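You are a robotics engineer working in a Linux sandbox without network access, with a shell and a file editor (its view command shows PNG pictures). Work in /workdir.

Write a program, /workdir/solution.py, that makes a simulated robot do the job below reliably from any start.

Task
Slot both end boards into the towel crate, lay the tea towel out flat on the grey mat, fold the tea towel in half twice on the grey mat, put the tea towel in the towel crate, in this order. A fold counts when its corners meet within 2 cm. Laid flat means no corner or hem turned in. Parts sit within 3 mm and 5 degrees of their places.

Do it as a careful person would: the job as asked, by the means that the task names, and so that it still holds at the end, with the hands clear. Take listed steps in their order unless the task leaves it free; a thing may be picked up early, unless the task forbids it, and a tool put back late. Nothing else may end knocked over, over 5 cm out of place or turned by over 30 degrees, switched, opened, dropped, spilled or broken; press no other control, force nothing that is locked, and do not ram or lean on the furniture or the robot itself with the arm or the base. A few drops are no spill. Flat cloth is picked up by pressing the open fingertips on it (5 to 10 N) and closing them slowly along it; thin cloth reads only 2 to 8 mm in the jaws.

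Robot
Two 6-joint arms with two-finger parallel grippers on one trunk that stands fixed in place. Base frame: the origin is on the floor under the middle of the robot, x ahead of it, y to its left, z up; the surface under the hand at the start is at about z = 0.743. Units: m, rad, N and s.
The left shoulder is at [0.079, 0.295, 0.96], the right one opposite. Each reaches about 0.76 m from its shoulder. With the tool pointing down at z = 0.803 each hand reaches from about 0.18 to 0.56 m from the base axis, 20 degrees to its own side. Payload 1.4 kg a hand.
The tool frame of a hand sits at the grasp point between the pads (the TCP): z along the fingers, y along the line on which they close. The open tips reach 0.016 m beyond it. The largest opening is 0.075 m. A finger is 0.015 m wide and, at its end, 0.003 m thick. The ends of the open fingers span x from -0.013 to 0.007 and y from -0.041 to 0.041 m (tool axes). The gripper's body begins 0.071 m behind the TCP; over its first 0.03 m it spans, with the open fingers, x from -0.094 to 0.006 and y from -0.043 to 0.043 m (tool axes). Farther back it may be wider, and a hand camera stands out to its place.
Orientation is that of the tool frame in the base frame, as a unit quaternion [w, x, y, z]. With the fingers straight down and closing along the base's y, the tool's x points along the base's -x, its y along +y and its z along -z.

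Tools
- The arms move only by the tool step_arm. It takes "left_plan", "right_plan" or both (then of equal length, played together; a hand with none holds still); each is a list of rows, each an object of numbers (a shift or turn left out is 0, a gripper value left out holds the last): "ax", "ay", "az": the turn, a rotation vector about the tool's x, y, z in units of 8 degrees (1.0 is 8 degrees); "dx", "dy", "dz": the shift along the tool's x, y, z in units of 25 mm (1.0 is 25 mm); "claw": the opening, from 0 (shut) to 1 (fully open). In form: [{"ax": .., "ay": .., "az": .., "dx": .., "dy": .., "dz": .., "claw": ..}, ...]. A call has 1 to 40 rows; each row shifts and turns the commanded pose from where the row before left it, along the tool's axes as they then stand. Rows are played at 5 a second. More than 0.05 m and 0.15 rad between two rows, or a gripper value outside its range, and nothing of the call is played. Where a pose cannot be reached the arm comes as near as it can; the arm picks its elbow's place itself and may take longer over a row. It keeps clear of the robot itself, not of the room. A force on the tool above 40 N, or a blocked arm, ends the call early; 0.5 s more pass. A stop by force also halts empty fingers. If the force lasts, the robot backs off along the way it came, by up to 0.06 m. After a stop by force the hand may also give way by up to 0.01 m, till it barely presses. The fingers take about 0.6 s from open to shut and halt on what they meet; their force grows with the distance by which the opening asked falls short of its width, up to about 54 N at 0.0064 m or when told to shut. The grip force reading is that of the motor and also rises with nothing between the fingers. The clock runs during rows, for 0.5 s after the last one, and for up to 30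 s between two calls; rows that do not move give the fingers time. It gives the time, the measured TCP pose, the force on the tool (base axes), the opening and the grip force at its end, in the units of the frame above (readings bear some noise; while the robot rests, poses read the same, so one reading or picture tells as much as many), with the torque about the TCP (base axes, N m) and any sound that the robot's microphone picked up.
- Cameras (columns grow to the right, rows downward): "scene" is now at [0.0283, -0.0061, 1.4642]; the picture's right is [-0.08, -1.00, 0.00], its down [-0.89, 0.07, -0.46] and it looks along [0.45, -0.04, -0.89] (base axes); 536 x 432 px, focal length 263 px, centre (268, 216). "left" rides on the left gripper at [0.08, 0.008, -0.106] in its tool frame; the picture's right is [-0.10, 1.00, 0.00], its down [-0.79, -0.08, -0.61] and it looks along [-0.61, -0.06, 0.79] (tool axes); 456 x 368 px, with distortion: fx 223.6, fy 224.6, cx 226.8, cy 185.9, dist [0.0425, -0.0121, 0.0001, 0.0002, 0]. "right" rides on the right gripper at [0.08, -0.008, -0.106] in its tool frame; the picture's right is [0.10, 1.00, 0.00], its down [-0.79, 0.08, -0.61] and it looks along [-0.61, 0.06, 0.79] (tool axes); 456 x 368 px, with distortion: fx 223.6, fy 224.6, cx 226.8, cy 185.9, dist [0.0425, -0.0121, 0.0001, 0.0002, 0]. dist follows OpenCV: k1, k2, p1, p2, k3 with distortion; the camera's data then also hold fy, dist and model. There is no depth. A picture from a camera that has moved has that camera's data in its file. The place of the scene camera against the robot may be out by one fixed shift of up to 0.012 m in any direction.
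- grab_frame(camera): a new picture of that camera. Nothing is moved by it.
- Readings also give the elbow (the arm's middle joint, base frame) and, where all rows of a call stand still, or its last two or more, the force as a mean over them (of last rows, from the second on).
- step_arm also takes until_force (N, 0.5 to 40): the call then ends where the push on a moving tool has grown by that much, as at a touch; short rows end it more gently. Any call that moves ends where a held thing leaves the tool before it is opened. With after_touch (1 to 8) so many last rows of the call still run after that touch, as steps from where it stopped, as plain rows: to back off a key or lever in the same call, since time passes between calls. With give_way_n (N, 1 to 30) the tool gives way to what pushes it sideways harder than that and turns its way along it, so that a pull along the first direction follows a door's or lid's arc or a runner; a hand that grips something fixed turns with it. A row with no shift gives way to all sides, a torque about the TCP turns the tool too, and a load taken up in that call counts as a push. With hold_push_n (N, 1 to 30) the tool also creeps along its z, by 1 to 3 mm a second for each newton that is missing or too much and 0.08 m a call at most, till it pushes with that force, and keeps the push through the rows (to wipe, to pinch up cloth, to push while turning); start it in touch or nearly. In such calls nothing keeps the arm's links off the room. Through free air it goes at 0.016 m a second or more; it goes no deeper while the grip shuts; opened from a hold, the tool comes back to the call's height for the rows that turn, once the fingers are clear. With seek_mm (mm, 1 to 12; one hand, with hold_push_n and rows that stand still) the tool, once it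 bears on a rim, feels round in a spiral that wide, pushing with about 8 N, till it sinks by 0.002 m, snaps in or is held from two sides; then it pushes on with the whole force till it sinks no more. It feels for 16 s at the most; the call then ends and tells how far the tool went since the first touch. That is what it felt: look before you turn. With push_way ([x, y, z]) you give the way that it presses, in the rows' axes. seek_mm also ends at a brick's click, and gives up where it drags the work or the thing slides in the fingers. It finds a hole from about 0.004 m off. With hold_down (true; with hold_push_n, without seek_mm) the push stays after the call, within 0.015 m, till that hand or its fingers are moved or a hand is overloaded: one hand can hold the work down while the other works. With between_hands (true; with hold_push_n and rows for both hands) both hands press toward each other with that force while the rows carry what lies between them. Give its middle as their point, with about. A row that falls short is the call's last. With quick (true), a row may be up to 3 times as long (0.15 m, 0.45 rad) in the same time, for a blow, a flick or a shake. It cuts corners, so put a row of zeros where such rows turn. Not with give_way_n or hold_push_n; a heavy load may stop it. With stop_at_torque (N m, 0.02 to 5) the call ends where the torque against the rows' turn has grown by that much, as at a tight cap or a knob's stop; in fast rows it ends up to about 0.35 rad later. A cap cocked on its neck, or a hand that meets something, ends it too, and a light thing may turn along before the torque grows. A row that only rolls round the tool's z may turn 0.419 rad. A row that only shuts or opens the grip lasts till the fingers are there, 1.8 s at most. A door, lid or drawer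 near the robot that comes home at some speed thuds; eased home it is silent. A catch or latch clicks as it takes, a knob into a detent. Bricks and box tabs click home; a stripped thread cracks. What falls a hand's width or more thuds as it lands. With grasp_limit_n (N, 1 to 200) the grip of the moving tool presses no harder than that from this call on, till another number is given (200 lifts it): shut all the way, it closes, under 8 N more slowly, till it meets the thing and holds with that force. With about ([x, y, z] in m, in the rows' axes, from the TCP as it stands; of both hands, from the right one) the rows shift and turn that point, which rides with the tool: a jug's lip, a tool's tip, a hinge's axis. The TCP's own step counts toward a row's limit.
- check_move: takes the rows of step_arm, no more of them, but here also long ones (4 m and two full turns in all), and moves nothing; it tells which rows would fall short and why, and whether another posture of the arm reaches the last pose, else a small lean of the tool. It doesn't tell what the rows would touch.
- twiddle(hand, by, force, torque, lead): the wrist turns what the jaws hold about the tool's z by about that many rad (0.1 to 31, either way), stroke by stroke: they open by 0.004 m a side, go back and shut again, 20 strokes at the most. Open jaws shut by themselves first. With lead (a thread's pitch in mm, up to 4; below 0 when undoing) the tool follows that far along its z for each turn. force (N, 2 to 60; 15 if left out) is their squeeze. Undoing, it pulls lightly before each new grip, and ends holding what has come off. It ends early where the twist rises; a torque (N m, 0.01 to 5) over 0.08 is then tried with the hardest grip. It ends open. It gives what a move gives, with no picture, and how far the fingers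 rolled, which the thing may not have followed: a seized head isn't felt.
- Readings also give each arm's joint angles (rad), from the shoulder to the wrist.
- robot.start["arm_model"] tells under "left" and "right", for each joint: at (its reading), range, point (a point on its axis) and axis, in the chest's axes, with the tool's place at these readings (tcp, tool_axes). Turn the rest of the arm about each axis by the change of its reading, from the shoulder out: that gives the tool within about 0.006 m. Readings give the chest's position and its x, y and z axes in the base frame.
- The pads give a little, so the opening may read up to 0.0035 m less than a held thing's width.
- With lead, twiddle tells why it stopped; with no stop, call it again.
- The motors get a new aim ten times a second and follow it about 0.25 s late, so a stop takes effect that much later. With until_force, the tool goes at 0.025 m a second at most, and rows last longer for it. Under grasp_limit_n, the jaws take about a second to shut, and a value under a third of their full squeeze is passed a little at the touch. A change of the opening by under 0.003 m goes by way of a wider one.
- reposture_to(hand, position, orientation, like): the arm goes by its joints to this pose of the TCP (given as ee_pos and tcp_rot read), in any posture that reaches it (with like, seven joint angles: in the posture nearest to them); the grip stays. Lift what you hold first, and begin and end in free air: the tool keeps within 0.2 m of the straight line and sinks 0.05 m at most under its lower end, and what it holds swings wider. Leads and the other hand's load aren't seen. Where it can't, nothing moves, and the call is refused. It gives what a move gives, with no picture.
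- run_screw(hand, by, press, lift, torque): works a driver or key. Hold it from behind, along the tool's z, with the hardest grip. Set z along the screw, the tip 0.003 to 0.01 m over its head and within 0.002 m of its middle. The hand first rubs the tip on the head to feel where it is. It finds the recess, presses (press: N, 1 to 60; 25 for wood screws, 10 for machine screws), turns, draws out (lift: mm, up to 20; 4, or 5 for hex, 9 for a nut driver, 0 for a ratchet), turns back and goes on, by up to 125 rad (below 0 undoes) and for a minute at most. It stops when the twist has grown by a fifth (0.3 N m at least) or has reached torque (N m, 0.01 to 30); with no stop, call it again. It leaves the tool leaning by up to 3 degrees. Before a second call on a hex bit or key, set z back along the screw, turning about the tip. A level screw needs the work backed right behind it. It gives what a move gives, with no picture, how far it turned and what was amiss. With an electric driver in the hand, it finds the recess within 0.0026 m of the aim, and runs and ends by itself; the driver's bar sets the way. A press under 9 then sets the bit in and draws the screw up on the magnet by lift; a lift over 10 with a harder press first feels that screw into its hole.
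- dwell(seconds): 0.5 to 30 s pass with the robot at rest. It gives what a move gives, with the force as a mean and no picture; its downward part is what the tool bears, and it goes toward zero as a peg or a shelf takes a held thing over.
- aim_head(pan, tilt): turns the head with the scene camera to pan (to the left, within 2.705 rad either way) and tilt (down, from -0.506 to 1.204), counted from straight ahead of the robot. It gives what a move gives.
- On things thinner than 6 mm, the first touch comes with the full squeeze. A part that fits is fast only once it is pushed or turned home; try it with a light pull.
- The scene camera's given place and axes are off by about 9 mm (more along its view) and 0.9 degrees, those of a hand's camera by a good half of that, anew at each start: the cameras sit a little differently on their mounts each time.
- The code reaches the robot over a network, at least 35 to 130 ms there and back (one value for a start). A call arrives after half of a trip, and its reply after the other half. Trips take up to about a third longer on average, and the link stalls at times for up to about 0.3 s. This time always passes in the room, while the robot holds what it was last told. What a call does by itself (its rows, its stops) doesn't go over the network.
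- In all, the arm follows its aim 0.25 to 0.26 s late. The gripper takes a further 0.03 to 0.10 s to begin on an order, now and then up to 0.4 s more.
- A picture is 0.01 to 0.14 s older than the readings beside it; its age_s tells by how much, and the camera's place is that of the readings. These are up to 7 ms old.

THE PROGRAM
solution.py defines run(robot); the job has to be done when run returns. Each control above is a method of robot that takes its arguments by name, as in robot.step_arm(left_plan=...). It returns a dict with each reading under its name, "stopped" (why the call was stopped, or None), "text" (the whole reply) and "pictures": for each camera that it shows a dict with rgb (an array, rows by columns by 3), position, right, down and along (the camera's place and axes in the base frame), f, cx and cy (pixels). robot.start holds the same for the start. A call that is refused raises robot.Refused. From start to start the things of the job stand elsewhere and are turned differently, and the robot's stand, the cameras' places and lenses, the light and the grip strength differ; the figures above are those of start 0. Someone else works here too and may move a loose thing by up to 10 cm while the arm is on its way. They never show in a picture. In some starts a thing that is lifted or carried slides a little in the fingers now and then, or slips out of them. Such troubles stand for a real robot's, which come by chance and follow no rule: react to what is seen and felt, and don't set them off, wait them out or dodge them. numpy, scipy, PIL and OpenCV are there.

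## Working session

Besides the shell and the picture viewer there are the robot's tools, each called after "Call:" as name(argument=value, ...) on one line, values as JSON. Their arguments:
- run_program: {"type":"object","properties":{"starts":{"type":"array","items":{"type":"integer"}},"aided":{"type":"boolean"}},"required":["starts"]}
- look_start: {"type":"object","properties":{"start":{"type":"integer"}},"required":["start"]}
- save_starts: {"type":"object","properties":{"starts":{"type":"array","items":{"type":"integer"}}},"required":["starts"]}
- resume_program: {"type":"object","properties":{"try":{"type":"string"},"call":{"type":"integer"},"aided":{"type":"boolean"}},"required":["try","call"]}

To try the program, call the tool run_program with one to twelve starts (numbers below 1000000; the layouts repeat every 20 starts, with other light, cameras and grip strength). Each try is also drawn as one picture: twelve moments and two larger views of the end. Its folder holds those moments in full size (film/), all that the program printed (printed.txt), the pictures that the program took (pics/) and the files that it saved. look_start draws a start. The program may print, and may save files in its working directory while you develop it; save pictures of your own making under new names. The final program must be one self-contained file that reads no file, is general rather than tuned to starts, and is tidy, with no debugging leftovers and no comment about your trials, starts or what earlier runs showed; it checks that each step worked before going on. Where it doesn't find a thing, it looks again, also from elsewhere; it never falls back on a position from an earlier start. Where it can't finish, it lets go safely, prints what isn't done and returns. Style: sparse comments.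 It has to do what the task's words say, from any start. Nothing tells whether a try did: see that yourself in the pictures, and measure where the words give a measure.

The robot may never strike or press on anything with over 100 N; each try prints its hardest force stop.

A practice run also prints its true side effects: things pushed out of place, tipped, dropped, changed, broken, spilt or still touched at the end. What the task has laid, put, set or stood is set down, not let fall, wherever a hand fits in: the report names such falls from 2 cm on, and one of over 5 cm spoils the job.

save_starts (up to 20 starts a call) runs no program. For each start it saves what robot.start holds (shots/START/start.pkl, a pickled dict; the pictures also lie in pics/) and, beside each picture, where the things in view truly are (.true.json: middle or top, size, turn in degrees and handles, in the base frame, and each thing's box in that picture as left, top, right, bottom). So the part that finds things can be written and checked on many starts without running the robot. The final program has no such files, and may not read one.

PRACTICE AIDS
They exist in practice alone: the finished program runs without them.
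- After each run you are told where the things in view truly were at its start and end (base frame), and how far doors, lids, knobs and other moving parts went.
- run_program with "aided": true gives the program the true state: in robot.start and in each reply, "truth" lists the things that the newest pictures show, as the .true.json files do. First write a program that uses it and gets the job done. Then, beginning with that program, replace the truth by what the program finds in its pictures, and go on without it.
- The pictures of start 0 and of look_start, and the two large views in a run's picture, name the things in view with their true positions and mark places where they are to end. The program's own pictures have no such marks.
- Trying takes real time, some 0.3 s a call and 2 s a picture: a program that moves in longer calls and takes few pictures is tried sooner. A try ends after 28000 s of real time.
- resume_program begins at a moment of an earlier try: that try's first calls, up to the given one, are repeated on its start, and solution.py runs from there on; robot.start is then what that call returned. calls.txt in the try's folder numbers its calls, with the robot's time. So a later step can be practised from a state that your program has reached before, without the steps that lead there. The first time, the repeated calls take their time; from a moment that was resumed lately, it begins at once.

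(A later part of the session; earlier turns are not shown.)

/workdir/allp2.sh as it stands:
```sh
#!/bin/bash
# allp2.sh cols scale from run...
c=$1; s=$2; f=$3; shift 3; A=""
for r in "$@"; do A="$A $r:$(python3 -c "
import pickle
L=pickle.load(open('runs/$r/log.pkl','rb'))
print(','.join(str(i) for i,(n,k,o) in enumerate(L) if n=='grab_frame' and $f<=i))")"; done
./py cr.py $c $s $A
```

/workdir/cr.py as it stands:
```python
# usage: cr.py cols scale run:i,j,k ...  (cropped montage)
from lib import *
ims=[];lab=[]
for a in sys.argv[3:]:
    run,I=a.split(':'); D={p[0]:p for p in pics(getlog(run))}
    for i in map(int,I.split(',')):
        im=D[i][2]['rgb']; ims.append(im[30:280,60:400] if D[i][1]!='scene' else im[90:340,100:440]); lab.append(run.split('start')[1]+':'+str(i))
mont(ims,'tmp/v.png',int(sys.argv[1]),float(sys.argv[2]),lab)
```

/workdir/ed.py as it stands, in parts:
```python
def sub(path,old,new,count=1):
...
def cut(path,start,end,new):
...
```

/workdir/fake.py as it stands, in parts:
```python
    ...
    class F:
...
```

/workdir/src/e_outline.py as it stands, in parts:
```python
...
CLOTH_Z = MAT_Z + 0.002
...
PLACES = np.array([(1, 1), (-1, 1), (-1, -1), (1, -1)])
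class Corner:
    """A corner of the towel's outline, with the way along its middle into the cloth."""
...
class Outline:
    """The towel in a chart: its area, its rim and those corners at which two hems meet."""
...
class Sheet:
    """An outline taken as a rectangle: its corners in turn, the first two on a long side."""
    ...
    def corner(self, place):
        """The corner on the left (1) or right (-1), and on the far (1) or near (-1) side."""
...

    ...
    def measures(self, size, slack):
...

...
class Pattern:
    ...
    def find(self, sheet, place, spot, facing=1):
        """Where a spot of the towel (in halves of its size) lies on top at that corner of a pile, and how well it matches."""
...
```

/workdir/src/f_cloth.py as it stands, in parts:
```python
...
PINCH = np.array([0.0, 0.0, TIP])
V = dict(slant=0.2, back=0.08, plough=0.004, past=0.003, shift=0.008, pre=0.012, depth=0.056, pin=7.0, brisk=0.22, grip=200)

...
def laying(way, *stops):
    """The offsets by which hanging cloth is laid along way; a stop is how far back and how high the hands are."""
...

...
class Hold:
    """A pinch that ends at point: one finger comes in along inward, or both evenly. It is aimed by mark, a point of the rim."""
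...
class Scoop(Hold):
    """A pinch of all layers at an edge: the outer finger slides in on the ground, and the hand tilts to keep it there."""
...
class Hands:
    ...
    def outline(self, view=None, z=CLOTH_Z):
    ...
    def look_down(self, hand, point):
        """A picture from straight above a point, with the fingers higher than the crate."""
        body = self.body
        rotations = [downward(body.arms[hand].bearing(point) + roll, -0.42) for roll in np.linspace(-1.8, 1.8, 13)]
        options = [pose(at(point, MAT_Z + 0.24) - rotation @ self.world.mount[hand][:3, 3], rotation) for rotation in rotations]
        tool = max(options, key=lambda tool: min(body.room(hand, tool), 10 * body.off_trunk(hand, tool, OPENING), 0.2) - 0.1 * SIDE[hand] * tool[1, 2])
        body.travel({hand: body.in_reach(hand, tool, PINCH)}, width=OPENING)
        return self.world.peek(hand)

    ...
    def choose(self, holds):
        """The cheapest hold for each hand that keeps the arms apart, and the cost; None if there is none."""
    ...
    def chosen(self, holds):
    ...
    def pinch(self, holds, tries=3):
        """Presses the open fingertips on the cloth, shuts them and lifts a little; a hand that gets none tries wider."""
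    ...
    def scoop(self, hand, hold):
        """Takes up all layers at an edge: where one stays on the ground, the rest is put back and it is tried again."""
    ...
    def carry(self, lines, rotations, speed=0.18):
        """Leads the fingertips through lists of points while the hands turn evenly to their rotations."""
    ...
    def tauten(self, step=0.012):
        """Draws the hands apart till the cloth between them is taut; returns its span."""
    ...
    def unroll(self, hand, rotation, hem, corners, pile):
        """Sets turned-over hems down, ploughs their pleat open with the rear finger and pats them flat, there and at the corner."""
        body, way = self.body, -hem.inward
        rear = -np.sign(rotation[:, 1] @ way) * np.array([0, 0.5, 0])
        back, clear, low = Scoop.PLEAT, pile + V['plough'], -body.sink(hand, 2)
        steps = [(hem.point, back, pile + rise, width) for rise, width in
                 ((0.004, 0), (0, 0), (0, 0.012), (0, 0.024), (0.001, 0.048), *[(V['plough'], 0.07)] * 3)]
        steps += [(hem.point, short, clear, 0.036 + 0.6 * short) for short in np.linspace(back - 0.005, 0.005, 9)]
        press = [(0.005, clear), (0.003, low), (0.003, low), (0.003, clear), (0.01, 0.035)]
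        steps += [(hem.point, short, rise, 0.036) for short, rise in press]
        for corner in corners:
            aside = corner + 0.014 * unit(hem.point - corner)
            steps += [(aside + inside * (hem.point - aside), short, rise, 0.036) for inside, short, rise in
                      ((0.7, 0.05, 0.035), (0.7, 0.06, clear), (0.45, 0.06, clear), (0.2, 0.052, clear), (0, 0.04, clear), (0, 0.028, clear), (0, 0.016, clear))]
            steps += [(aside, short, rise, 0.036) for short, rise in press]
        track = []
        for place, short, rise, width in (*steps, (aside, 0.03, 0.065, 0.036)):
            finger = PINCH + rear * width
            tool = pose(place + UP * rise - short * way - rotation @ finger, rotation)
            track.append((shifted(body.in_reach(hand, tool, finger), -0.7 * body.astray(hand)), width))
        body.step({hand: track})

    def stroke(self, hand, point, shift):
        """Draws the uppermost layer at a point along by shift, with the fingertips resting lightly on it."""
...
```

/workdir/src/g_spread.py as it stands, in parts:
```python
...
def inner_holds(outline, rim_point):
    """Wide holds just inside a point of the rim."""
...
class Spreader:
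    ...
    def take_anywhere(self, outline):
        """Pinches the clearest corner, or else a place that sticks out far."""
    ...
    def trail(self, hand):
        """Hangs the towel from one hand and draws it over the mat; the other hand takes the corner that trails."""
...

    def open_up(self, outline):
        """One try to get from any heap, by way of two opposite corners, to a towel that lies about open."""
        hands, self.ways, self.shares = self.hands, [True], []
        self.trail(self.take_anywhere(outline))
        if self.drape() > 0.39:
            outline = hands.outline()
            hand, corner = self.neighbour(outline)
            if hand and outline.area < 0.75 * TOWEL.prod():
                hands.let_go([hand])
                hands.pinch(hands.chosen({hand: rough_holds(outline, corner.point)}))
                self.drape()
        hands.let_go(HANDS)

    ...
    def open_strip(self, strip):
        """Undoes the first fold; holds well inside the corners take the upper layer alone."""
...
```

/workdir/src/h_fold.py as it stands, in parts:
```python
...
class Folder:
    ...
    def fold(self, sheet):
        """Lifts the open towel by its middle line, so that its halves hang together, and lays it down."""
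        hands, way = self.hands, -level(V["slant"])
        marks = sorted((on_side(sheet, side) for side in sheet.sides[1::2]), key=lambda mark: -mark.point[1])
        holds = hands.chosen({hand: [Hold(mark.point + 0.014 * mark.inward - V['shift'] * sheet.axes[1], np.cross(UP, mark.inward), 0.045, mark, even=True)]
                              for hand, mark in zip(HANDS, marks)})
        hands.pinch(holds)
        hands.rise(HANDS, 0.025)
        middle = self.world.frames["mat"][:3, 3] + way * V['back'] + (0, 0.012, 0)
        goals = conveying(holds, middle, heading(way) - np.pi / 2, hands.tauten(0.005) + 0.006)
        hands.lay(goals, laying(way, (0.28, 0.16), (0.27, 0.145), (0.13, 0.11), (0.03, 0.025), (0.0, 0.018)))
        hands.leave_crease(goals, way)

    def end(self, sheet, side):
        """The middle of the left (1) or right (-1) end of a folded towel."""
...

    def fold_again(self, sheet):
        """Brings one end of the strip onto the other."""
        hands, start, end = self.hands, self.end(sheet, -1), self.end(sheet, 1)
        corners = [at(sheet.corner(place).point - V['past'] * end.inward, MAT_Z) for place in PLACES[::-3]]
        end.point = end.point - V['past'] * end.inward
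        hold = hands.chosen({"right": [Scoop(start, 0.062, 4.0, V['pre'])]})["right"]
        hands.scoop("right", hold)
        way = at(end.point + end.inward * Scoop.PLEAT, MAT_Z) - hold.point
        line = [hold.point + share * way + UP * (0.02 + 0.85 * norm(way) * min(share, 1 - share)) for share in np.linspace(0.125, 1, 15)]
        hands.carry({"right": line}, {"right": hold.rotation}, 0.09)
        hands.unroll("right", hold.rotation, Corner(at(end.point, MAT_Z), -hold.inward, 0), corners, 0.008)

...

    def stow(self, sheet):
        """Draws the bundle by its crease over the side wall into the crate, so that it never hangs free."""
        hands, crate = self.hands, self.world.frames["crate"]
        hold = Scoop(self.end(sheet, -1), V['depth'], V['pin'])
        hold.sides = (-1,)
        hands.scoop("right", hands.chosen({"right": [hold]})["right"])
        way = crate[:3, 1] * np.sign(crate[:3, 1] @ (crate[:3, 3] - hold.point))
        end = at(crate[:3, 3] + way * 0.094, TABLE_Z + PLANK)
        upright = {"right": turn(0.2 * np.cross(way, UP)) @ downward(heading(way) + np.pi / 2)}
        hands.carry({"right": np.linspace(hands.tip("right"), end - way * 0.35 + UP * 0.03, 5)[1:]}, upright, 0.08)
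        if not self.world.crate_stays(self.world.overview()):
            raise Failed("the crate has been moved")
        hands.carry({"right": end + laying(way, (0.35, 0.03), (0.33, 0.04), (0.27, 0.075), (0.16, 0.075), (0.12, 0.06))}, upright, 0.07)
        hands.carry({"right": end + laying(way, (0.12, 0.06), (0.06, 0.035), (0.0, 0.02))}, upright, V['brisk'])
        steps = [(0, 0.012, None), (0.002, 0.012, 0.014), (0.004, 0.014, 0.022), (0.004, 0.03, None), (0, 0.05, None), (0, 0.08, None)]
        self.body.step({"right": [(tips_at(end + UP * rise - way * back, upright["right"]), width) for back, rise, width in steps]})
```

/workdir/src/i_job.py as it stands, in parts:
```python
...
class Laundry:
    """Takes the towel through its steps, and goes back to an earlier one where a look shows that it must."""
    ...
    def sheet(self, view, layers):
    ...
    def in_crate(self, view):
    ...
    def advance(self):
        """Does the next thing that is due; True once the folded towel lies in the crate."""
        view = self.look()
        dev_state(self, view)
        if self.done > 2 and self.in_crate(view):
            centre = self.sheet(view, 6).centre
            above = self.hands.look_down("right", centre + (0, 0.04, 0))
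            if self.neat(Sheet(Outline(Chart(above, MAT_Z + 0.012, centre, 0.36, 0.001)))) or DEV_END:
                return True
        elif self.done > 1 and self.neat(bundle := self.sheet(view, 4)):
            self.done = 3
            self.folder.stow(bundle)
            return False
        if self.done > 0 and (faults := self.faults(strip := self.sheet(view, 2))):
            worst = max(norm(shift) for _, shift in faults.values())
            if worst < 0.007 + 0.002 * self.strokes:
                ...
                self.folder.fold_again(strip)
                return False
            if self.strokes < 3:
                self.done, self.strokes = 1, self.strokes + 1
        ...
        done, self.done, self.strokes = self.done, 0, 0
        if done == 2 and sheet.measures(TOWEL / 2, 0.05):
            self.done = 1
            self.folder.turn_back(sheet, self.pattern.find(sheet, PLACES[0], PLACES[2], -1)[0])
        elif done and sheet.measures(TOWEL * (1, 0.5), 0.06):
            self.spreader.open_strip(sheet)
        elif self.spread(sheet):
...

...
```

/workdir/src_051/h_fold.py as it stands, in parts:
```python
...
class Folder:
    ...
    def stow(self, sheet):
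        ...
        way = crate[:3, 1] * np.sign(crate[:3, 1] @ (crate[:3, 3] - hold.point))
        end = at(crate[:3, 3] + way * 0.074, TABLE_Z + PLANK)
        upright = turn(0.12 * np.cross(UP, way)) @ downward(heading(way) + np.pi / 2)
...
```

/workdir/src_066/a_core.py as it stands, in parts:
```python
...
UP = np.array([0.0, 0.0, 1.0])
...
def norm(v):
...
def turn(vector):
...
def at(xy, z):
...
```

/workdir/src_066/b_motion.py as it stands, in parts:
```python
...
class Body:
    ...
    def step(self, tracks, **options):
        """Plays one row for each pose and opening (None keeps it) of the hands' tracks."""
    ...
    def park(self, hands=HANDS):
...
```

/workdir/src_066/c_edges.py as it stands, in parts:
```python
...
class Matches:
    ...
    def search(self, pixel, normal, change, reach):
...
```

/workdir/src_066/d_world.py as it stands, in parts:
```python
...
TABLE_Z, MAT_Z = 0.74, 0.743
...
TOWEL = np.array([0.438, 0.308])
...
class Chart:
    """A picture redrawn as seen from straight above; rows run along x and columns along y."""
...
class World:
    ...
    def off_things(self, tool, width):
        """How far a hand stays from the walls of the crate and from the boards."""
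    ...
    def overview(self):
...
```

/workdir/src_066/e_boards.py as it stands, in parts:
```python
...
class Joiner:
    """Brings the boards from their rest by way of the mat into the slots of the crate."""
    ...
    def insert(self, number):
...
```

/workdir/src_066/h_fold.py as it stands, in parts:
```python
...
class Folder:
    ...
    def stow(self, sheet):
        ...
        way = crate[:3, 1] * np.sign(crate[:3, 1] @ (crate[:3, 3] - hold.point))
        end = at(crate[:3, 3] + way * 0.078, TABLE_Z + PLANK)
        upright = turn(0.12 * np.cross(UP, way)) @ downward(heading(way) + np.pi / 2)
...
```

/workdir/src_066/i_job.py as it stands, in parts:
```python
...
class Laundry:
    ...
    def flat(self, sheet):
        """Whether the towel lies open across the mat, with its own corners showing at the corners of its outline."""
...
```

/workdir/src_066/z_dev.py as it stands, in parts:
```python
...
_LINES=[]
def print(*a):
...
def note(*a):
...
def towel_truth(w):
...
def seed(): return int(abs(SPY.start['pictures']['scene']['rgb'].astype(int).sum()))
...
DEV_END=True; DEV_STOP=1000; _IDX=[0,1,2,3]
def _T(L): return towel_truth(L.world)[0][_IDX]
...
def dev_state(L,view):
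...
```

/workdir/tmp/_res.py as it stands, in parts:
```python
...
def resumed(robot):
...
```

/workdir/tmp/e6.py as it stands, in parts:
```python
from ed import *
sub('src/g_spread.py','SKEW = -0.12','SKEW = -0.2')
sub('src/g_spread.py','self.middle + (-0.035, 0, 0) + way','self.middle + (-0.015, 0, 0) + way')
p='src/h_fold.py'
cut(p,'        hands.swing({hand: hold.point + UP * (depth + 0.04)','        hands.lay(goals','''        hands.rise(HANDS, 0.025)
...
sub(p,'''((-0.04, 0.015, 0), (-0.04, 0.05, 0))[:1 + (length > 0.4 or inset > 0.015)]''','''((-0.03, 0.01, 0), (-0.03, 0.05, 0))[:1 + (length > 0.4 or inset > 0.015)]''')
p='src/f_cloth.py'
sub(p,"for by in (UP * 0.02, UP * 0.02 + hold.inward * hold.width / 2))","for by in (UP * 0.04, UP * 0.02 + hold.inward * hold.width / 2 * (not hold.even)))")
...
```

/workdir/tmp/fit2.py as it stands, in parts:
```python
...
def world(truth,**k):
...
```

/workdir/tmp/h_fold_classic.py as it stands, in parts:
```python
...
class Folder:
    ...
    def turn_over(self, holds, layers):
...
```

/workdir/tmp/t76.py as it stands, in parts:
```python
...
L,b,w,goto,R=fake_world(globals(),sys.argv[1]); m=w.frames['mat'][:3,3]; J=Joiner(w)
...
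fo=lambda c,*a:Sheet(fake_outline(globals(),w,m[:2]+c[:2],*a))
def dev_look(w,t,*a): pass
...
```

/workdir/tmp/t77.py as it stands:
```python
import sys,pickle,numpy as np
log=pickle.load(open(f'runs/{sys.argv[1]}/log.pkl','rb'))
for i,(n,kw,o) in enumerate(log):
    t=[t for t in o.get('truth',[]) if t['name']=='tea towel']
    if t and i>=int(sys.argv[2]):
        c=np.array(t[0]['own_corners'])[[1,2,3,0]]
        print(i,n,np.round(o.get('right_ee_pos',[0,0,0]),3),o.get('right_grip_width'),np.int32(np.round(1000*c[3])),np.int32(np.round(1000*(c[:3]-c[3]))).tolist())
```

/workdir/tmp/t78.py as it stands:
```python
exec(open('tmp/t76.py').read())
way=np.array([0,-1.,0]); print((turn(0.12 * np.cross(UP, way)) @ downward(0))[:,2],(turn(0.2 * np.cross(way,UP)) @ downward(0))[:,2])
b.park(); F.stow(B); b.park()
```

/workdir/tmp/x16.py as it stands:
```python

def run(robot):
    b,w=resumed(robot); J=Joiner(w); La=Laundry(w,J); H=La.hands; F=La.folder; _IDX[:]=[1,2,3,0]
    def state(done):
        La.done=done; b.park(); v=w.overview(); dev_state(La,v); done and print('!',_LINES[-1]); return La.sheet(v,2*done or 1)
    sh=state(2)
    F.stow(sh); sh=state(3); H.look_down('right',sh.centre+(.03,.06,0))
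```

View /workdir/tmp/v.png

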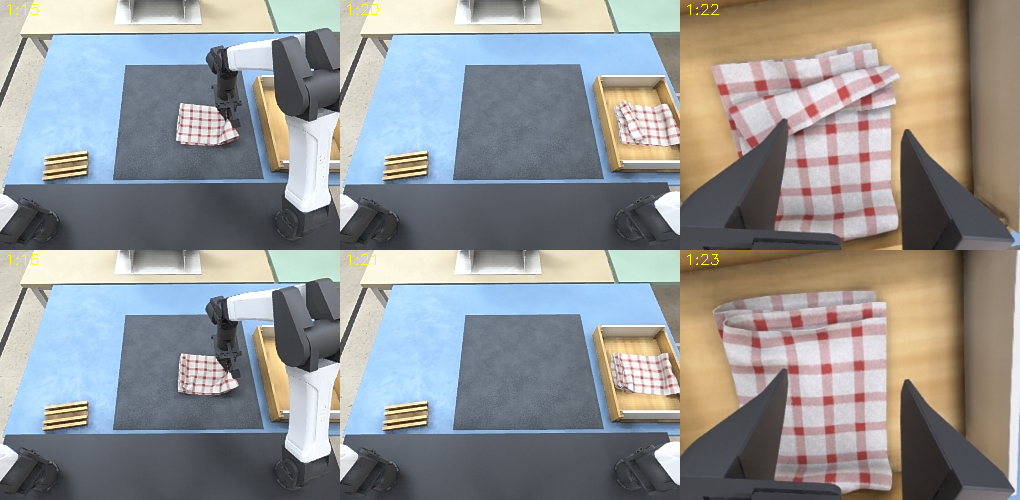

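```bash
cd /workdir; cat > tmp/e.py <<'E'
from ed import *
cut('src/h_fold.py','''        hands.carry({"right": end + laying(way, (0.35''','        steps = [(0, 0.012','''        line = laying(way, (0.33, 0.03), (0.31, 0.04), (0.24, V['high']), (0.075, V['high']), (0.04, 0.06), (0.0, 0.014))
        hands.carry({"right": end + line}, upright, 0.045)
''')
sub('src/h_fold.py','way * 0.094','way * 0.074'); sub('src/h_fold.py','end - way * 0.35','end - way * 0.33'); sub('src/h_fold.py','turn(0.2 * np.cross(way, UP)) @ downward','downward')
sub('src/f_cloth.py','brisk=0.22','high=0.095')
E
python3 -c "import sys;sys.path.insert(0,'.');exec(open('tmp/e.py').read())"; ./py tmp/t78.py 018_start1;  ./mkres tmp/x16.py 074_start1:22 067_start1:33
```

```text
[ 0.      0.1197 -0.9928] [ 0.     -0.1987 -0.9801]
```

Call:
resume_program(try="074_start1", call=297, aided=true)

```text
start 1: the program ran to its end; ended at 610 s after 23 calls; force stops 0; side effects: none; picture: runs/088_start1/film.png
truly, at the start (base frame, m): end board middle [0.223, 0.329, 0.778], turned -82.0 degrees; end board middle [0.273, 0.336, 0.778], turned -82.0 degrees; tea towel middle [0.498, 0.309, 0.759], its own corners [[0.451, 0.386, 0.741], [0.403, 0.274, 0.741], [0.595, 0.3, 0.741], [0.554, 0.376, 0.741]], 24% lying open; grey mat top [0.445, -0.07, 0.743], turned -90.0 degrees; towel crate top [0.405, -0.465, 0.748], turned -90.0 degrees; board rest middle [0.248, 0.332, 0.75], turned -82.0 degrees
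truly, at the end (base frame, m): end board middle [0.234, -0.469, 0.781], turned 90.0 degrees; end board middle [0.564, -0.473, 0.781], turned -90.0 degrees; tea towel middle [0.392, -0.469, 0.753], its own corners [[0.462, -0.368, 0.752], [0.463, -0.37, 0.753], [0.466, -0.354, 0.757], [0.466, -0.367, 0.763]], 26% lying open; grey mat top [0.445, -0.07, 0.743], turned -90.0 degrees; towel crate top [0.4, -0.47, 0.748], turned -91.0 degrees; towel crate middle [0.4, -0.47, 0.77], turned -91.0 degrees; board rest middle [0.247, 0.332, 0.75], turned -82.0 degrees
! [2 569s] STATE 2 0.28 [215, 220, 173, 151] lt,rt,rb-lb [[5, 6], [15, 13], [19, 11]] gaps [8, 4, 22]
! [21 607s] STATE 3 0.26 [206, 214, 165, 165] lt,rt,rb-lb [[-2, 1], [14, 5], [1, 4]] gaps [2, 13, 16]
wall 101 cpu 1
```

Call:
resume_program(try="067_start1", call=290, aided=true)

```text
start 1: the program ran to its end; ended at 598 s after 23 calls; force stops 0; side effects: none; picture: runs/089_start1/film.png
truly, at the start (base frame, m): end board middle [0.223, 0.329, 0.778], turned -82.0 degrees; end board middle [0.273, 0.336, 0.778], turned -82.0 degrees; tea towel middle [0.498, 0.309, 0.759], its own corners [[0.451, 0.386, 0.741], [0.403, 0.274, 0.741], [0.595, 0.3, 0.741], [0.554, 0.376, 0.741]], 24% lying open; grey mat top [0.445, -0.07, 0.743], turned -90.0 degrees; towel crate top [0.405, -0.465, 0.748], turned -90.0 degrees; board rest middle [0.248, 0.332, 0.75], turned -82.0 degrees
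truly, at the end (base frame, m): end board middle [0.234, -0.469, 0.781], turned 90.0 degrees; end board middle [0.564, -0.473, 0.781], turned -90.0 degrees; tea towel middle [0.398, -0.471, 0.754], its own corners [[0.475, -0.365, 0.761], [0.477, -0.377, 0.752], [0.481, -0.375, 0.755], [0.479, -0.389, 0.762]], 25% lying open; grey mat top [0.445, -0.07, 0.743], turned -90.0 degrees; towel crate top [0.4, -0.47, 0.748], turned -91.0 degrees; towel crate middle [0.4, -0.47, 0.77], turned -91.0 degrees; board rest middle [0.247, 0.332, 0.75], turned -82.0 degrees
! [2 561s] STATE 2 0.27 [207, 221, 167, 165] lt,rt,rb-lb [[-1, 3], [3, 10], [-12, 6]] gaps [3, 16, 16]
! [21 595s] STATE 3 0.25 [193, 212, 152, 169] lt,rt,rb-lb [[-12, 3], [-10, 6], [-24, 5]] gaps [12, 14, 24]
wall 95 cpu 1
```

```bash
cd /workdir; for r in 088 089; do echo $r; python3 tmp/t77.py ${r}_start1 5 | grep step_arm | tail -7 | head -5; done; ./allp2.sh 3 1 15 088_start1 089_start1
```

```text
088
13 step_arm [0.447 0.015 0.789] 0.006 [490 170 744] [[5, 4, 2], [11, 16, 4], [10, 12, 11]]
15 step_arm [ 0.4   -0.215  0.792] 0.006 [468 -50 744] [[4, 1, 2], [11, 11, 5], [10, 4, 11]]
17 step_arm [ 0.399 -0.521  0.801] 0.006 [ 461 -356  755] [[2, -2, 0], [4, 2, 20], [3, -2, 16]]
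18 step_arm [ 0.399 -0.539  0.782] 0.006 [ 462 -368  752] [[1, -2, 1], [4, 13, 4], [4, 1, 11]]
19 step_arm [ 0.4   -0.541  0.843] 0.0222 [ 462 -368  752] [[1, -2, 1], [4, 14, 4], [4, 1, 11]]
089
13 step_arm [ 0.446 -0.003  0.79 ] 0.0045 [488 166 749] [[3, -1, 1], [10, 2, 3], [10, -15, 5]]
15 step_arm [ 0.398 -0.214  0.793] 0.0045 [475 -48 751] [[3, -6, -1], [10, -6, 1], [6, -22, 3]]
17 step_arm [ 0.399 -0.521  0.803] 0.0045 [ 476 -362  763] [[2, -5, -10], [7, -4, -5], [4, -18, -1]]
18 step_arm [ 0.398 -0.538  0.783] 0.0045 [ 475 -366  761] [[2, -11, -9], [6, -9, -6], [4, -24, 1]]
19 step_arm [ 0.402 -0.54   0.844] 0.0225 [ 475 -365  761] [[2, -12, -9], [6, -10, -6], [4, -24, 1]]
```

View /workdir/tmp/v.png

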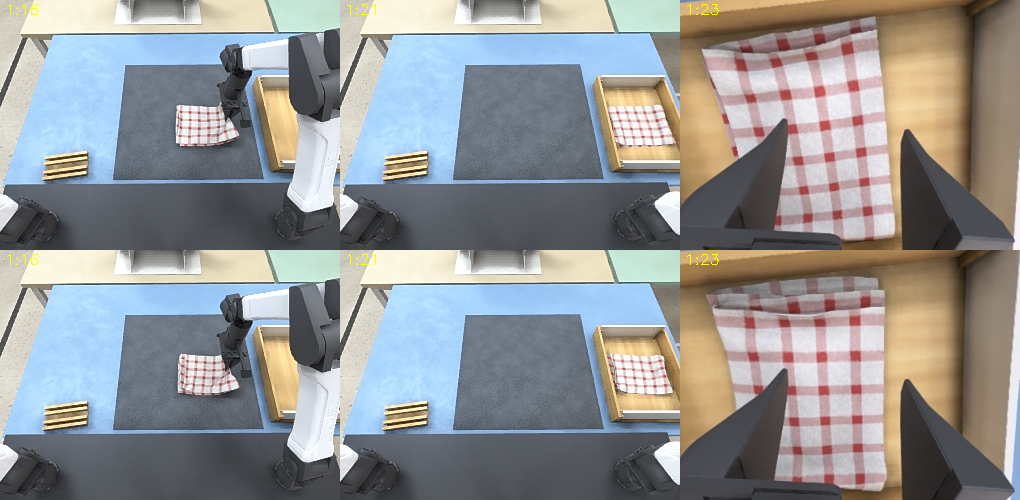

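```bash
cd /workdir; for k in "214 406s" "216 414s" "308 584s" "350 709s" "341 675s"; do f=$(grep -l "\[$k\] STATE 1" runs/052_*/out.txt); echo $f; grep -B5 "\[$k\] STATE 1" $f | cut -c1-220; done; cat tmp/looks3.py | tail -5
```

```text
runs/052_start103/out.txt
[199 365s] corners [(3, 0.98), (5, 0.97), (8, 0.97), (5, 0.96)]
[199 365s] FLAT 1.0 {'plough': 0.006, 'past': 0.005, 'shift': 0.01}
[204 387s] pinch {'left': ([424, 167], 0, 0.045, 0.0, 'c2:114', 0.0026), 'right': ([425, -240], 179, 0.045, 0.0, 'c0:130', 0.0023)}
[208 390s] taut 0.0122 0.405
[214 406s] crate 217 0.9602 0.0002
[214 406s] STATE 1 0.52 [429, 437, 159, 159] lt,rt,rb-lb [[-9, 19], [-445, 16], [-437, 14]] gaps [21, 8, 445]
runs/052_start104/out.txt
[200 376s] corners [(1, 0.97), (6, 0.97), (5, 0.96), (7, 0.97)]
[200 376s] FLAT 1.0 {'plough': 0.003, 'past': 0.005, 'shift': 0.01}
[205 393s] pinch {'left': ([418, 127], 0, 0.045, 0.0, 'c2:118', 0.0025), 'right': ([423, -279], 180, 0.045, 0.0, 'c0:128', 0.0022)}
[210 398s] taut 0.0174 0.405
[216 414s] crate 189 0.9265 0.0003
[216 414s] STATE 1 0.51 [433, 436, 162, 154] lt,rt,rb-lb [[-9, 18], [-443, 17], [-437, 13]] gaps [20, 7, 443]
runs/052_start111/out.txt
[291 550s] corners [(3, 0.92), (4, 0.95), (6, 0.96), (4, 0.97)]
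[291 550s] FLAT 1.0 {'plough': 0.003, 'past': 0.005, 'shift': 0.01}
[297 563s] pinch {'left': ([463, 141], 0, 0.045, 0.0, 'c2:121', 0.0021), 'right': ([465, -266], -180, 0.045, 0.0, 'c0:130', 0.0023)}
[302 567s] taut 0.0147 0.4089
[308 584s] crate 164 0.9011 0.0002
[308 584s] STATE 1 0.55 [431, 438, 165, 156] lt,rt,rb-lb [[-21, 52], [-457, 52], [-433, 52]] gaps [56, 25, 460]
runs/052_start109/out.txt
[333 669s] corners [(3, 0.97), (11, 0.96), (11, 0.96), (4, 0.93)]
[333 669s] FLAT 0.96 {'plough': 0.006, 'past': 0.005, 'shift': 0.01}
[339 688s] pinch {'left': ([434, 145], 1, 0.045, 0.0, 'c3:133', 0.0023), 'right': ([431, -262], 178, 0.045, 0.0, 'c1:109', 0.0026)}
[344 693s] taut 0.0162 0.4085
[350 709s] crate 200 0.9346 0.0002
[350 709s] STATE 1 0.53 [431, 434, 172, 156] lt,rt,rb-lb [[9, 1], [-425, 9], [-420, -35]] gaps [9, 44, 435]
runs/052_start107/out.txt
[325 637s] corners [(7, 0.94), (5, 0.96), (9, 0.96), (9, 0.97)]
[325 637s] FLAT 1.0 {'plough': 0.006, 'past': 0.005, 'shift': 0.01}
[330 655s] pinch {'left': ([451, 130], 5, 0.045, 0.0, 'c1:125', 0.0025), 'right': ([453, -277], -177, 0.045, 0.0, 'c2:118', 0.0023)}
[335 659s] taut 0.0156 0.4079
[341 675s] crate 153 0.8947 0.0002
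[341 675s] STATE 1 0.53 [434, 431, 159, 162] lt,rt,rb-lb [[14, 5], [-405, -4], [-436, -17]] gaps [15, 34, 451]
        i=int(m[1])
        while L[i][0]!='grab_frame' or L[i][1]['camera']!='scene': i-=1
        v=goto(i); ch=Chart(v,CLOTH_Z,Hands(w).outline(v).points.mean(0),(.38,.5),.0015)
        ims.append(np.uint8(ch.rgb.clip(0,255))[::-1,::-1].copy()); lab.append(run.split('start')[1]+':'+str(i))
mont(ims,'tmp/v.png',int(sys.argv[1]),float(sys.argv[2]),lab)
```

```bash
cd /workdir; cat > tmp/t80.py <<'E'
import re,glob
for f in sorted(glob.glob('runs/052_*/out.txt')+glob.glob('runs/043_*/out.txt')):
    sh=None
    for l in open(f):
        if 'FLAT' in l: sh=re.search(r"'shift': ([\d.]+)",l); sh=sh and sh[1] or '?'; p=None
        elif sh and 'pinch' in l: p=re.findall(r"c\d:(\d+)",l)
        elif sh and ('strip true' in l or 'FOLD' in l): print(f[5:18],sh,p,re.findall(r'true (\[.*?\])',l) or l[:150].strip()); sh=None
E
python3 tmp/t80.py | sort -k2,2
```

```text
052_start101/ 0.006 ['139', '134'] ['[3, 3]', '[-1, -4]']
052_start102/ 0.006 ['137', '134'] ['[5, -2]', '[-6, -1]']
052_start107/ 0.006 ['137', '134'] ['[6, -3]', '[-3, 2]']
052_start108/ 0.006 ['135', '120'] ['[3, -3]', '[-4, -1]']
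052_start100/ 0.01 ['123', '132'] ['[6, 1]', '[-10, -5]']
052_start101/ 0.01 ['132', '132'] ['[3, -1]', '[-9, -6]']
052_start102/ 0.01 ['131', '132'] ['[-2, -3]', '[3, 5]']
052_start103/ 0.01 ['114', '130'] ['[9, -19]', '[-7, -3]']
052_start103/ 0.01 ['132', '127'] ['[-3, -3]', '[3, -2]']
052_start104/ 0.01 ['118', '128'] ['[9, -18]', '[-6, -4]']
052_start107/ 0.01 ['125', '118'] ['[-14, -5]', '[31, -13]']
052_start108/ 0.01 ['137', '133'] ['[3, -5]', '[-2, -3]']
052_start109/ 0.01 ['133', '109'] ['[-9, -1]', '[-6, -44]']
052_start110/ 0.01 ['134', '126'] ['[-4, -8]', '[1, -1]']
052_start111/ 0.01 ['121', '130'] ['[21, -52]', '[-25, -1]']
052_start111/ 0.01 ['130', '133'] ['[-3, -10]', '[3, 1]']
043_start11/o ? ['130', '117'] [255 477s] FOLD1 0.53 0.52 [0.3, 0.5, 0.9, 0.5] [424, 442, 158, 153] [[218, -5, 4], [217, 12, -3], [-220, 12, -3], [-215, -19, 4]] gaps [18, 32, 438]
043_start14/o ? ['129', '127'] [280 501s] FOLD1 0.54 0.53 [0.8, 0.0, 0.7, 0.2] [416, 439, 151, 163] [[-217, 20, 1], [-219, -9, 2], [215, -9, 0], [220, -2, -2]] gaps [29, 8, 438] den
043_start17/o ? ['120', '125'] [398 805s] FOLD1 0.53 0.52 [0.5, 0.5, 0.7, 0.7] [432, 442, 172, 156] [[-219, -5, -8], [-208, 10, 16], [216, 6, -2], [211, -11, -6]] gaps [19, 17, 435]
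043_start17/o ? ['137', '122'] [259 502s] FOLD1 0.54 0.52 [0.9, 0.5, 0.0, 0.7] [440, 446, 153, 153] [[216, 4, -9], [205, 3, -4], [-225, -6, 1], [-195, -1, 13]] gaps [11, 31, 441] de
043_start19/o ? ['133', '124'] [387 785s] FOLD1 0.52 0.54 [0.9, 0.6, 0.5, 0.4] [432, 432, 143, 163] [[-214, 23, -1], [-220, -6, 1], [214, -18, 3], [220, 1, -2]] gaps [29, 20, 440] d
043_start2/ou ? ['127', '127'] [276 511s] FOLD1 0.58 0.56 [0.6, 0.7, 0.4, 0.6] [433, 433, 175, 176] [[217, 14, -2], [218, -18, 3], [-219, -14, 2], [-217, 17, -2]] gaps [32, 31, 437]
043_start3/ou ? ['133', '137'] [322 568s] FOLD1 0.54 0.51 [0.8, 0.7, 0.8, 0.7] [434, 444, 165, 157] [[219, -4, 0], [216, -2, 1], [-219, 4, 1], [-216, 2, 0]] gaps [4, 4, 438] dent 80
043_start5/ou ? ['128', '131'] [211 385s] FOLD1 0.58 0.56 [0.9, 0.8, 0.3, 0.5] [434, 433, 175, 175] [[219, 12, -2], [215, -15, 0], [-218, -14, 3], [-216, 17, -2]] gaps [27, 32, 439]
043_start8/ou ? ['124', '134'] [383 706s] FOLD1 0.54 0.53 [0.5, 0.7, 0.7, 0.0] [441, 423, 165, 175] [[-224, -13, 3], [-200, 5, -4], [216, 2, 0], [209, 6, 0]] gaps [30, 8, 441] dent
043_start8/ou ? ['134', '127'] [286 508s] FOLD1 0.55 0.53 [0.9, 0.0, 0.1, 0.4] [439, 431, 158, 155] [[224, 6, 3], [210, 11, 4], [-222, -25, -3], [-212, 8, -3]] gaps [15, 35, 448] de
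043_start9/ou ? ['123'] [213 392s] FOLD1 0.55 0.54 [0.6, 0.0, 0.0, 0.7] [427, 439, 154, 162] [[224, 11, 2], [214, -9, 1], [-222, -17, -1], [-216, 15, -2]] gaps [22, 32, 446]
```

```bash
cd /workdir; for r in 068 069 070 071 073 075; do echo == $r; grep -v "gather\|crate \|^!" runs/${r}_*/out.txt | cut -c1-170 | tail -8; done; cat tmp/x15.py; grep -n "def unfold" -A14 src_066/*.py | cut -c1-200
```

```text
== 068
CRASH            ~~~~^^^^^^^^^^^^^^^^^^^
  File "solution.py", line 2288, in play
    body.step({hand: [(shifted(hold.pose(*step), offsets[hand]), step[0] * hold.width) for step in steps] for hand, hold in holds.items()})
    ~~~~~~~~~^^^^^^^^^^^^^^^^^^^^^^^^^^^^^^^^^^^^^^^^^^^^^^^^^^^^^^^^^^^^^^^^^^^^^^^^^^^^^^^^^^^^^^^^^^^^^^^^^^^^^^^^^^^^^^^^^^^^^^^^^^^^^^
  File "solution.py", line 368, in step
    raise Halted(reason)
<run_path>.Halted: stopped in row 1 (left hand): the force on the tool passed its limit at 40 N (the readings are from after the stop); the commanded pose is now the meas

== 069
[11 573s] [1.0, 0.003, -0.026] ([-2, 0, 1], [-1.5, 0.8, 2.1], 0.0495) ([-1, 1, 4], [-1.9, -2.5, -1.8], 0.0501)
[12 574s] [1.0, 0.003, -0.035] ([-3, 0, 2], [-0.8, -1.0, -4.0], 0.0494) ([-1, 0, 4], [-2.5, -1.0, 1.5], 0.0501)
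[13 574s] [1.0, 0.003, -0.043] ([-3, 0, 2], [-0.8, -0.1, 1.2], 0.0494) ([-2, 1, 4], [-2.1, -0.4, 1.1], 0.0501)
[14 575s] [1.0, 0.003, -0.052] ([-3, 0, 2], [-2.8, 1.4, -3.0], 0.0494) ([-2, 2, 4], [-3.4, -0.7, 3.2], 0.0501)
[17 578s] [0.0, 0.02, -0.052] ([1, 0, 19], [1.4, -0.5, -3.3], 0.0041) ([0, 1, 20], [1.3, 1.1, -2.8], 0.0061)
[20 578s] wedged [[490, 176, 747], [493, 175, 748], [500, 181, 751], [491, 166, 753]] 0.23
[22 580s] up [[409, 143, 774], [407, 150, 777], [429, 155, 785], [429, 153, 820]] 0.1
[27 594s] STATE 2 0.26 [208, 216, 147, 165] lt,rt,rb-lb [[14, 24], [17, 25], [20, -7]] gaps [27, 32, 32]
== 070
[20 514s] taut 0.0162 0.3578
[32 531s] taut 0.0112 0.3501
[44 547s] taut 0.0143 0.3412
[59 566s] taut 0.0167 0.3631
== 071
[14 507s] taut 0.0146 0.37
[27 524s] taut 0.0171 0.3494
[40 542s] taut 0.0156 0.3554
[52 559s] taut 0.0118 0.3461
== 073
[3 562s] STATE 1 0.27 [211, 221, 164, 166] lt,rt,rb-lb [[-1, 3], [3, 10], [-12, 6]] gaps [3, 16, 16]
[6 574s] pinch {'right': ([495, 112], -80, 0.042, None, 'c3:16', 0.004)}
[8 578s] unfold 0.6871
[12 589s] pinch {'left': ([459, 124], -136, 0.042, 0.69, 'c0:10', 0.0029)}
[16 593s] unfold 0.0
[20 600s] pinch {'left': ([371, 126], -125, 0.042, 0.0, 'c0:76', 0.0031)}
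[26 605s] taut 0.0172 0.3679
== 075
[2 561s] STATE 1 0.27 [208, 221, 164, 167] lt,rt,rb-lb [[-2, 3], [3, 10], [-12, 6]] gaps [3, 16, 16]
[5 573s] pinch {'right': ([495, 112], -80, 0.042, None, 'c3:20', 0.0062)}
[10 587s] STATE 1 0.44 [359, 393, 151, 149] lt,rt,rb-lb [[-9, 12], [-333, 3], [-346, 5]] gaps [15, 14, 346]

def run(robot):
    b,w=resumed(robot); J=Joiner(w); La=Laundry(w,J); H=La.hands; F=La.folder; _IDX[:]=[1,2,3,0]; V['cam']='scene'
    sh=La.sheet(w.overview(),1)
    def say(t): print('!',t,*[(b.width(h),b.state[h+'_grip_force']) for h in HANDS])
    holds,_=La.spreader.hem_holds(sh,[sh.corner(p) for p in PLACES[2:]])
    for a,g in ((.003,200),(.0022,200),(0,4),(0,9)):
        tracks={}
        for hand, offset in H.approach(holds).items():
            hold, sink = holds[hand], b.sink(hand, holds[hand].push)
            steps = [(1, rise) for rise in (0.008, 0, -sink / 2, -sink, -sink, -sink)]
            steps += [(share, -sink) for share in (*np.linspace(1, 0, 11)[1:], 0)] + [(0, rise) for rise in (-sink / 2, 0.005, 0.02)]
            tracks[hand] = [(shifted(hold.pose(share, rise), offset), max(share * hold.width,a)) for share, rise in steps]
        b.step(tracks,grasp_limit_n=g); say((a,g)); H.rise(HANDS,.025); say(('taut',H.tauten(.006)))
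        H.unpinch(holds)
    b.park(); w.overview()
```

```bash
cd /workdir; cat > tmp/e.py <<'E'
from ed import *
cut('src/h_fold.py','    def fold_again(self, sheet):','    def stow(self, sheet):','''    def turn_over(self, hold, hem, corners, pile):
        """Carries the held hems over to a point and lays them flat."""
        way = at(hem - hold.inward * Scoop.PLEAT, MAT_Z) - hold.point
        line = [hold.point + share * way + UP * (0.02 + 0.85 * norm(way) * min(share, 1 - share)) for share in np.linspace(0.125, 1, 15)]
        self.hands.carry({"right": line}, {"right": hold.rotation}, 0.09)
        self.hands.unroll("right", hold.rotation, Corner(at(hem, MAT_Z), -hold.inward, 0), [at(corner, MAT_Z) for corner in corners], pile)

    def fold_again(self, strip):
        """Brings one end of the strip onto the other."""
        hold = self.hands.chosen({"right": [Scoop(self.end(strip, -1), 0.062, 4.0, V['pre'])]})["right"]
        self.hands.scoop("right", hold)
        creep = (V['past'], V['aside']) @ strip.axes
        self.turn_over(hold, self.end(strip, 1).point + creep, [strip.corner(place).point + creep for place in PLACES[::-3]], 0.008)

    def turn_back(self, bundle, top):
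        """Undoes the second fold; a pinch at the corner takes the two upper layers."""
        along, across = bundle.axes
        hold = self.hands.chosen({"right": [Hold(top - 0.058 * along - V['inset'] * across, -along, 0.05)]})["right"]
        self.hands.pinch({"right": hold})
        ends = [bundle.corner(place).point - (TOWEL[0] + 0.008) * along for place in PLACES[::3]]
        self.turn_over(hold, ends[0] - V['inset'] * across, [np.mean(ends, 0), ends[1]], 0.004)

''')
sub('src/f_cloth.py','past=0.003, shift=0.008,','past=-0.004, aside=-0.006, inset=0.03, shift=0.005,'); sub('src/f_cloth.py','high=0.095','high=0.105')
sub('src/h_fold.py','(0.075, V[\'high\']), (0.04, 0.06)','(0.05, V[\'high\']), (0.022, 0.06)')
sub('src/h_fold.py','way * 0.074','way * 0.078')
sub('src/h_fold.py','''hands.tauten(0.005) + 0.006)
''','''hands.tauten(0.005) + 0.006)
        dev_look(self.world, 'RIDGE')
''')
sub('src/g_spread.py','''    def open_up(self, outline):
        """One try to get from any heap, by way of two opposite corners, to a towel that lies about open."""
        hands, self.ways, self.shares = self.hands, [True], []
        self.trail(self.take_anywhere(outline))
''','''    def open_up(self, outline, top=None):
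        """One try to get from any heap, or a bundle's top corner, by way of two opposite corners to a towel that lies about open."""
        hands, self.ways, self.shares = self.hands, [True], []
        holds = top is not None and hands.choose({"right": inner_holds(outline, top)})[0]
        if holds:
            hands.pinch(holds)
        self.trail("right" if holds else self.take_anywhere(outline))
''')
sub('src/i_job.py','''        if done == 2 and sheet.measures(TOWEL / 2, 0.05):
            self.done = 1
            self.folder.turn_back(sheet, self.pattern.find(sheet, PLACES[0], PLACES[2], -1)[0])
''','''        if done > 1 and sheet.measures(TOWEL / 2, 0.05):
            top = self.pattern.find(sheet, PLACES[0], PLACES[2], -1)[0]
            note('UNDO')
            if self.in_crate(view):
                self.spreader.open_up(sheet.outline, top)
            else:
                self.done = 1
                self.folder.turn_back(sheet, top)
''')
sub('src/i_job.py','''            self.spreader.open_strip(sheet)''','''            note('OPEN STRIP')
            self.spreader.open_strip(sheet)''')
sub('src/i_job.py','''centre + (0, 0.04, 0))
            if self.neat(Sheet(Outline(Chart(above, MAT_Z + 0.012, centre, 0.36, 0.001)))) or DEV_END:''','''centre + (0.03, 0.05, 0))
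            note('ABOVE crate')
            if self.neat(Sheet(Outline(Chart(above, MAT_Z + 0.012, centre, 0.36, 0.001)))) and DEV_END:''')
E
python3 -c "import sys;sys.path.insert(0,'.');exec(open('tmp/e.py').read())"
cat > tmp/x10.py <<'E'

_RNG=[]
def dev_pick():
    if not _RNG: _RNG.append(np.random.default_rng(seed()))
    pick=lambda *a:float(_RNG[0].choice(a))
    V.update(shift=pick(.003,.006),high=pick(.095,.115),inset=pick(.015,.07))
_adv=Laundry.advance
def advance(L):
    global DEV_END; DEV_END=False; V['grip']=(6,200)[seed()%2]
    return _adv(L)
Laundry.advance=advance
_neat=Laundry.neat
def neat(L,B):
    r=_neat(L,B)
    if L.done==2 and B.outline.chart.step>.0015 and B.share<.4:
        L.hands.look_down('right',B.centre+(.03,.05,0)); note('ABOVE bundle')
        c=towel_truth(L.world)[0]; r=np.linalg.norm((c[:,None]-c)[...,:2],axis=2).max()<.023
    return r
Laundry.neat=neat
E
cat > tmp/t78.py <<'E'
exec(open('tmp/t76.py').read())
b.park(); F.fold(fo((0,.01),(.308,.438))); b.park(); print('again'); F.fold_again(fo(c,(.154,.438),th)); b.park()
for V['inset'] in (.015,.07): print('back'); H.look_down('right',B.centre+(.03,.05,0)); F.turn_back(B,B.corner(PLACES[0]).point); b.park()
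print('strip'); S.open_strip(fo(c,(.154,.438),th)); b.park(); print('stow'); F.stow(B); b.park()
C=fo(w.frames['crate'][:3,3]-m,(.154,.219)); H.look_down('right',C.centre+(.03,.05,0)); h=H.choose({'right':inner_holds(C.outline,C.corner(PLACES[0]).point)})[0]; print(h and h['right'].inward); H.pinch(h)
E
./py tmp/t78.py 018_start1
```

```text
again
back
  tight unroll turn_over right [ 0.543 -0.288  0.744] [ 0.795  0.218 -0.002]
  tight unroll turn_over right [ 0.543 -0.288  0.744] [ 0.795  0.218 -0.002]
  tight unroll turn_over right [ 0.42  -0.298  0.759] [ 0.694  0.103 -0.004]
  tight unroll turn_over right [ 0.422 -0.309  0.759] [ 0.707  0.105 -0.003]
back
  tight unroll turn_over right [ 0.49  -0.294  0.762] [ 0.83   0.184 -0.   ]
  tight unroll turn_over right [ 0.491 -0.298  0.762] [ 0.828  0.185 -0.002]
  tight unroll turn_over right [ 0.421 -0.298  0.762] [ 0.89   0.115 -0.002]
  tight unroll turn_over right [ 0.423 -0.309  0.762] [ 0.903  0.117 -0.004]
strip
stow
[-1.     -0.0016  0.    ]
```

```bash
cd /workdir; cat > tmp/e.py <<'E'
from ed import *
sub('src/h_fold.py','(TOWEL[0] + 0.008)','(TOWEL[0] - 0.005)')
sub('src/f_cloth.py','''        body.step({hand: track})

    def stroke''','''        body.step({hand: [step for step in track if self.world.off_things(*step) > 0.006]})

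    def stroke''')
E
python3 -c "import sys;sys.path.insert(0,'.');exec(open('tmp/e.py').read())"; ./py tmp/t78.py 018_start1
cat > tmp/x16.py <<'E'

def run(robot):
    b,w=resumed(robot); J=Joiner(w); La=Laundry(w,J); H=La.hands; F=La.folder; _IDX[:]=[1,2,3,0]
    def state(done):
        La.done=done; b.park(); v=w.overview(); dev_state(La,v); done and print('!',_LINES[-1]); return La.sheet(v,2*done or 1)
    sh=state(2); V['inset']=.07
    F.turn_back(sh,at(_T(La)[2],CLOTH_Z)); sh=state(1); La.spreader.open_strip(sh); sh=state(0); print('!',sh.share)
E
./mkres tmp/x16.py 074_start1:22 067_start1:33
```

```text
again
back
back
strip
stow
[-1.     -0.0016  0.    ]
```

Call:
resume_program(try="074_start1", call=297, aided=true)

```text
start 1: the program ran to its end; ended at 596 s after 8 calls; force stops 1, the hardest at 40 N; side effects: none; picture: runs/090_start1/film.png
truly, at the start (base frame, m): end board middle [0.223, 0.329, 0.778], turned -82.0 degrees; end board middle [0.273, 0.336, 0.778], turned -82.0 degrees; tea towel middle [0.498, 0.309, 0.759], its own corners [[0.451, 0.386, 0.741], [0.403, 0.274, 0.741], [0.595, 0.3, 0.741], [0.554, 0.376, 0.741]], 24% lying open; grey mat top [0.445, -0.07, 0.743], turned -90.0 degrees; towel crate top [0.405, -0.465, 0.748], turned -90.0 degrees; board rest middle [0.248, 0.332, 0.75], turned -82.0 degrees
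truly, at the end (base frame, m): end board middle [0.234, -0.469, 0.781], turned 90.0 degrees; end board middle [0.564, -0.473, 0.781], turned -90.0 degrees; tea towel middle [0.461, -0.063, 0.747], its own corners [[0.493, 0.141, 0.747], [0.495, 0.145, 0.749], [0.539, -0.074, 0.751], [0.55, -0.23, 0.75]], 45% lying open; grey mat top [0.445, -0.07, 0.743], turned -90.0 degrees; towel crate top [0.4, -0.47, 0.748], turned -91.0 degrees; towel crate middle [0.4, -0.47, 0.77], turned -91.0 degrees; board rest middle [0.247, 0.332, 0.75], turned -82.0 degrees
! [2 569s] STATE 2 0.28 [215, 220, 173, 151] lt,rt,rb-lb [[5, 6], [15, 13], [19, 11]] gaps [8, 4, 22]
CRASH     ~~~~~~~~~~~~~~~~~^^^^^^^^^^^^^^^^^^^^^^^^^^^^^^^^^^^^^^^^^^^^^^^^^^^^^^^^^^^^^^^^^^^^^^^^^^^^^^^^^^^^^^^^^^^^^^^^^^^^^^^^^^^^^^^^^^
  File "solution.py", line 1816, in unroll
    body.step({hand: [step for step in track if self.world.off_things(*step) > 0.006]})
    ~~~~~~~~~^^^^^^^^^^^^^^^^^^^^^^^^^^^^^^^^^^^^^^^^^^^^^^^^^^^^^^^^^^^^^^^^^^^^^^^^^^
  File "solution.py", line 368, in step
    raise Halted(reason)
<run_path>.Halted: stopped in row 4 (right hand): the force on the tool passed its limit at 40 N (the readings are from after the stop); the commanded pose is now the measured one

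wall 51 cpu 1
```

```bash
cd /workdir; grep pinch runs/090_start1/out.txt; ./allp2.sh 3 1 2 090_start1
```

```text
[5 580s] pinch {'right': ([438, 130], -82, 0.05, None, 'c3:63', 0.0022)}
```

View /workdir/tmp/v.png

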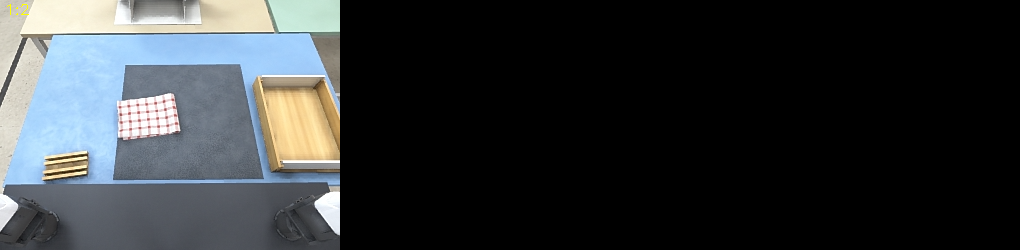

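```bash
cd /workdir; python3 - <<'E'
import pickle
L=pickle.load(open('runs/090_start1/log.pkl','rb'))
for n,k,o in L[-2:]:
    print({a:b for a,b in o.items() if a.startswith('right') or a in('stopped',)})
print([{a:round(b,2) for a,b in r.items()} for r in k['right_plan'][:6]])
E
ls runs/090_start1/film | tail -3
```

```text
{'stopped': None, 'right_ee_pos': [0.4124, -0.2526, 0.7567], 'right_tcp_rot': [0.274, -0.08, 0.958, 0.025], 'right_wrist_force': [0.6, 0.8, -0.1], 'right_ft_torque': [0.0, -0.01, -0.07], 'right_grip_width': 0.0357, 'right_grip_force': 0.1, 'right_joint angles': [0.126, 0.443, 0.0, 2.386, -0.246, 1.545, -0.035], 'right_elbow': [0.1943, -0.2833, 1.1986], "right joints allow a turn about the tool's z of": [2.094, -2.094]}
{'stopped': 'stopped in row 4 (right hand): the force on the tool passed its limit at 40 N (the readings are from after the stop); the commanded pose is now the measured one', 'right_ee_pos': [0.4165, -0.2746, 0.754], 'right_tcp_rot': [0.278, -0.081, 0.957, 0.028], 'right_wrist_force': [0.2, -0.2, 0.3], 'right_ft_torque': [0.03, 0.03, -0.03], 'right_grip_width': 0.0357, 'right_grip_force': 0.0, 'right_joint angles': [0.049, 0.457, 0.0, 2.384, -0.262, 1.497, -0.099], 'right_elbow': [0.1961, -0.2919, 1.2001], "right joints allow a turn about the tool's z of": [2.269, -1.92]}
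[{'dx': 0.01, 'dy': -0.47, 'dz': -0.01, 'ax': -0.01, 'ay': -0.01, 'az': 0.0, 'claw': 0.48}, {'dx': 0.01, 'dy': -0.43, 'dz': -0.01, 'ax': -0.0, 'ay': -0.01, 'az': 0.0, 'claw': 0.48}, {'dx': 0.32, 'dy': -0.08, 'dz': 0.48, 'ax': -0.0, 'ay': -0.0, 'az': 0.0, 'claw': 0.48}, {'dx': 0.0, 'dy': 0.0, 'dz': 0.0, 'ax': -0.0, 'ay': -0.0, 'az': -0.0, 'claw': 0.48}, {'dx': -0.32, 'dy': 0.01, 'dz': -0.49, 'ax': 0.0, 'ay': -0.0, 'az': -0.0, 'claw': 0.48}, {'dx': -0.6, 'dy': 0.29, 'dz': -0.89, 'ax': 0.0, 'ay': 0.0, 'az': -0.0, 'claw': 0.48}]
09_569s.png
10_596s.png
11_596s.png
```

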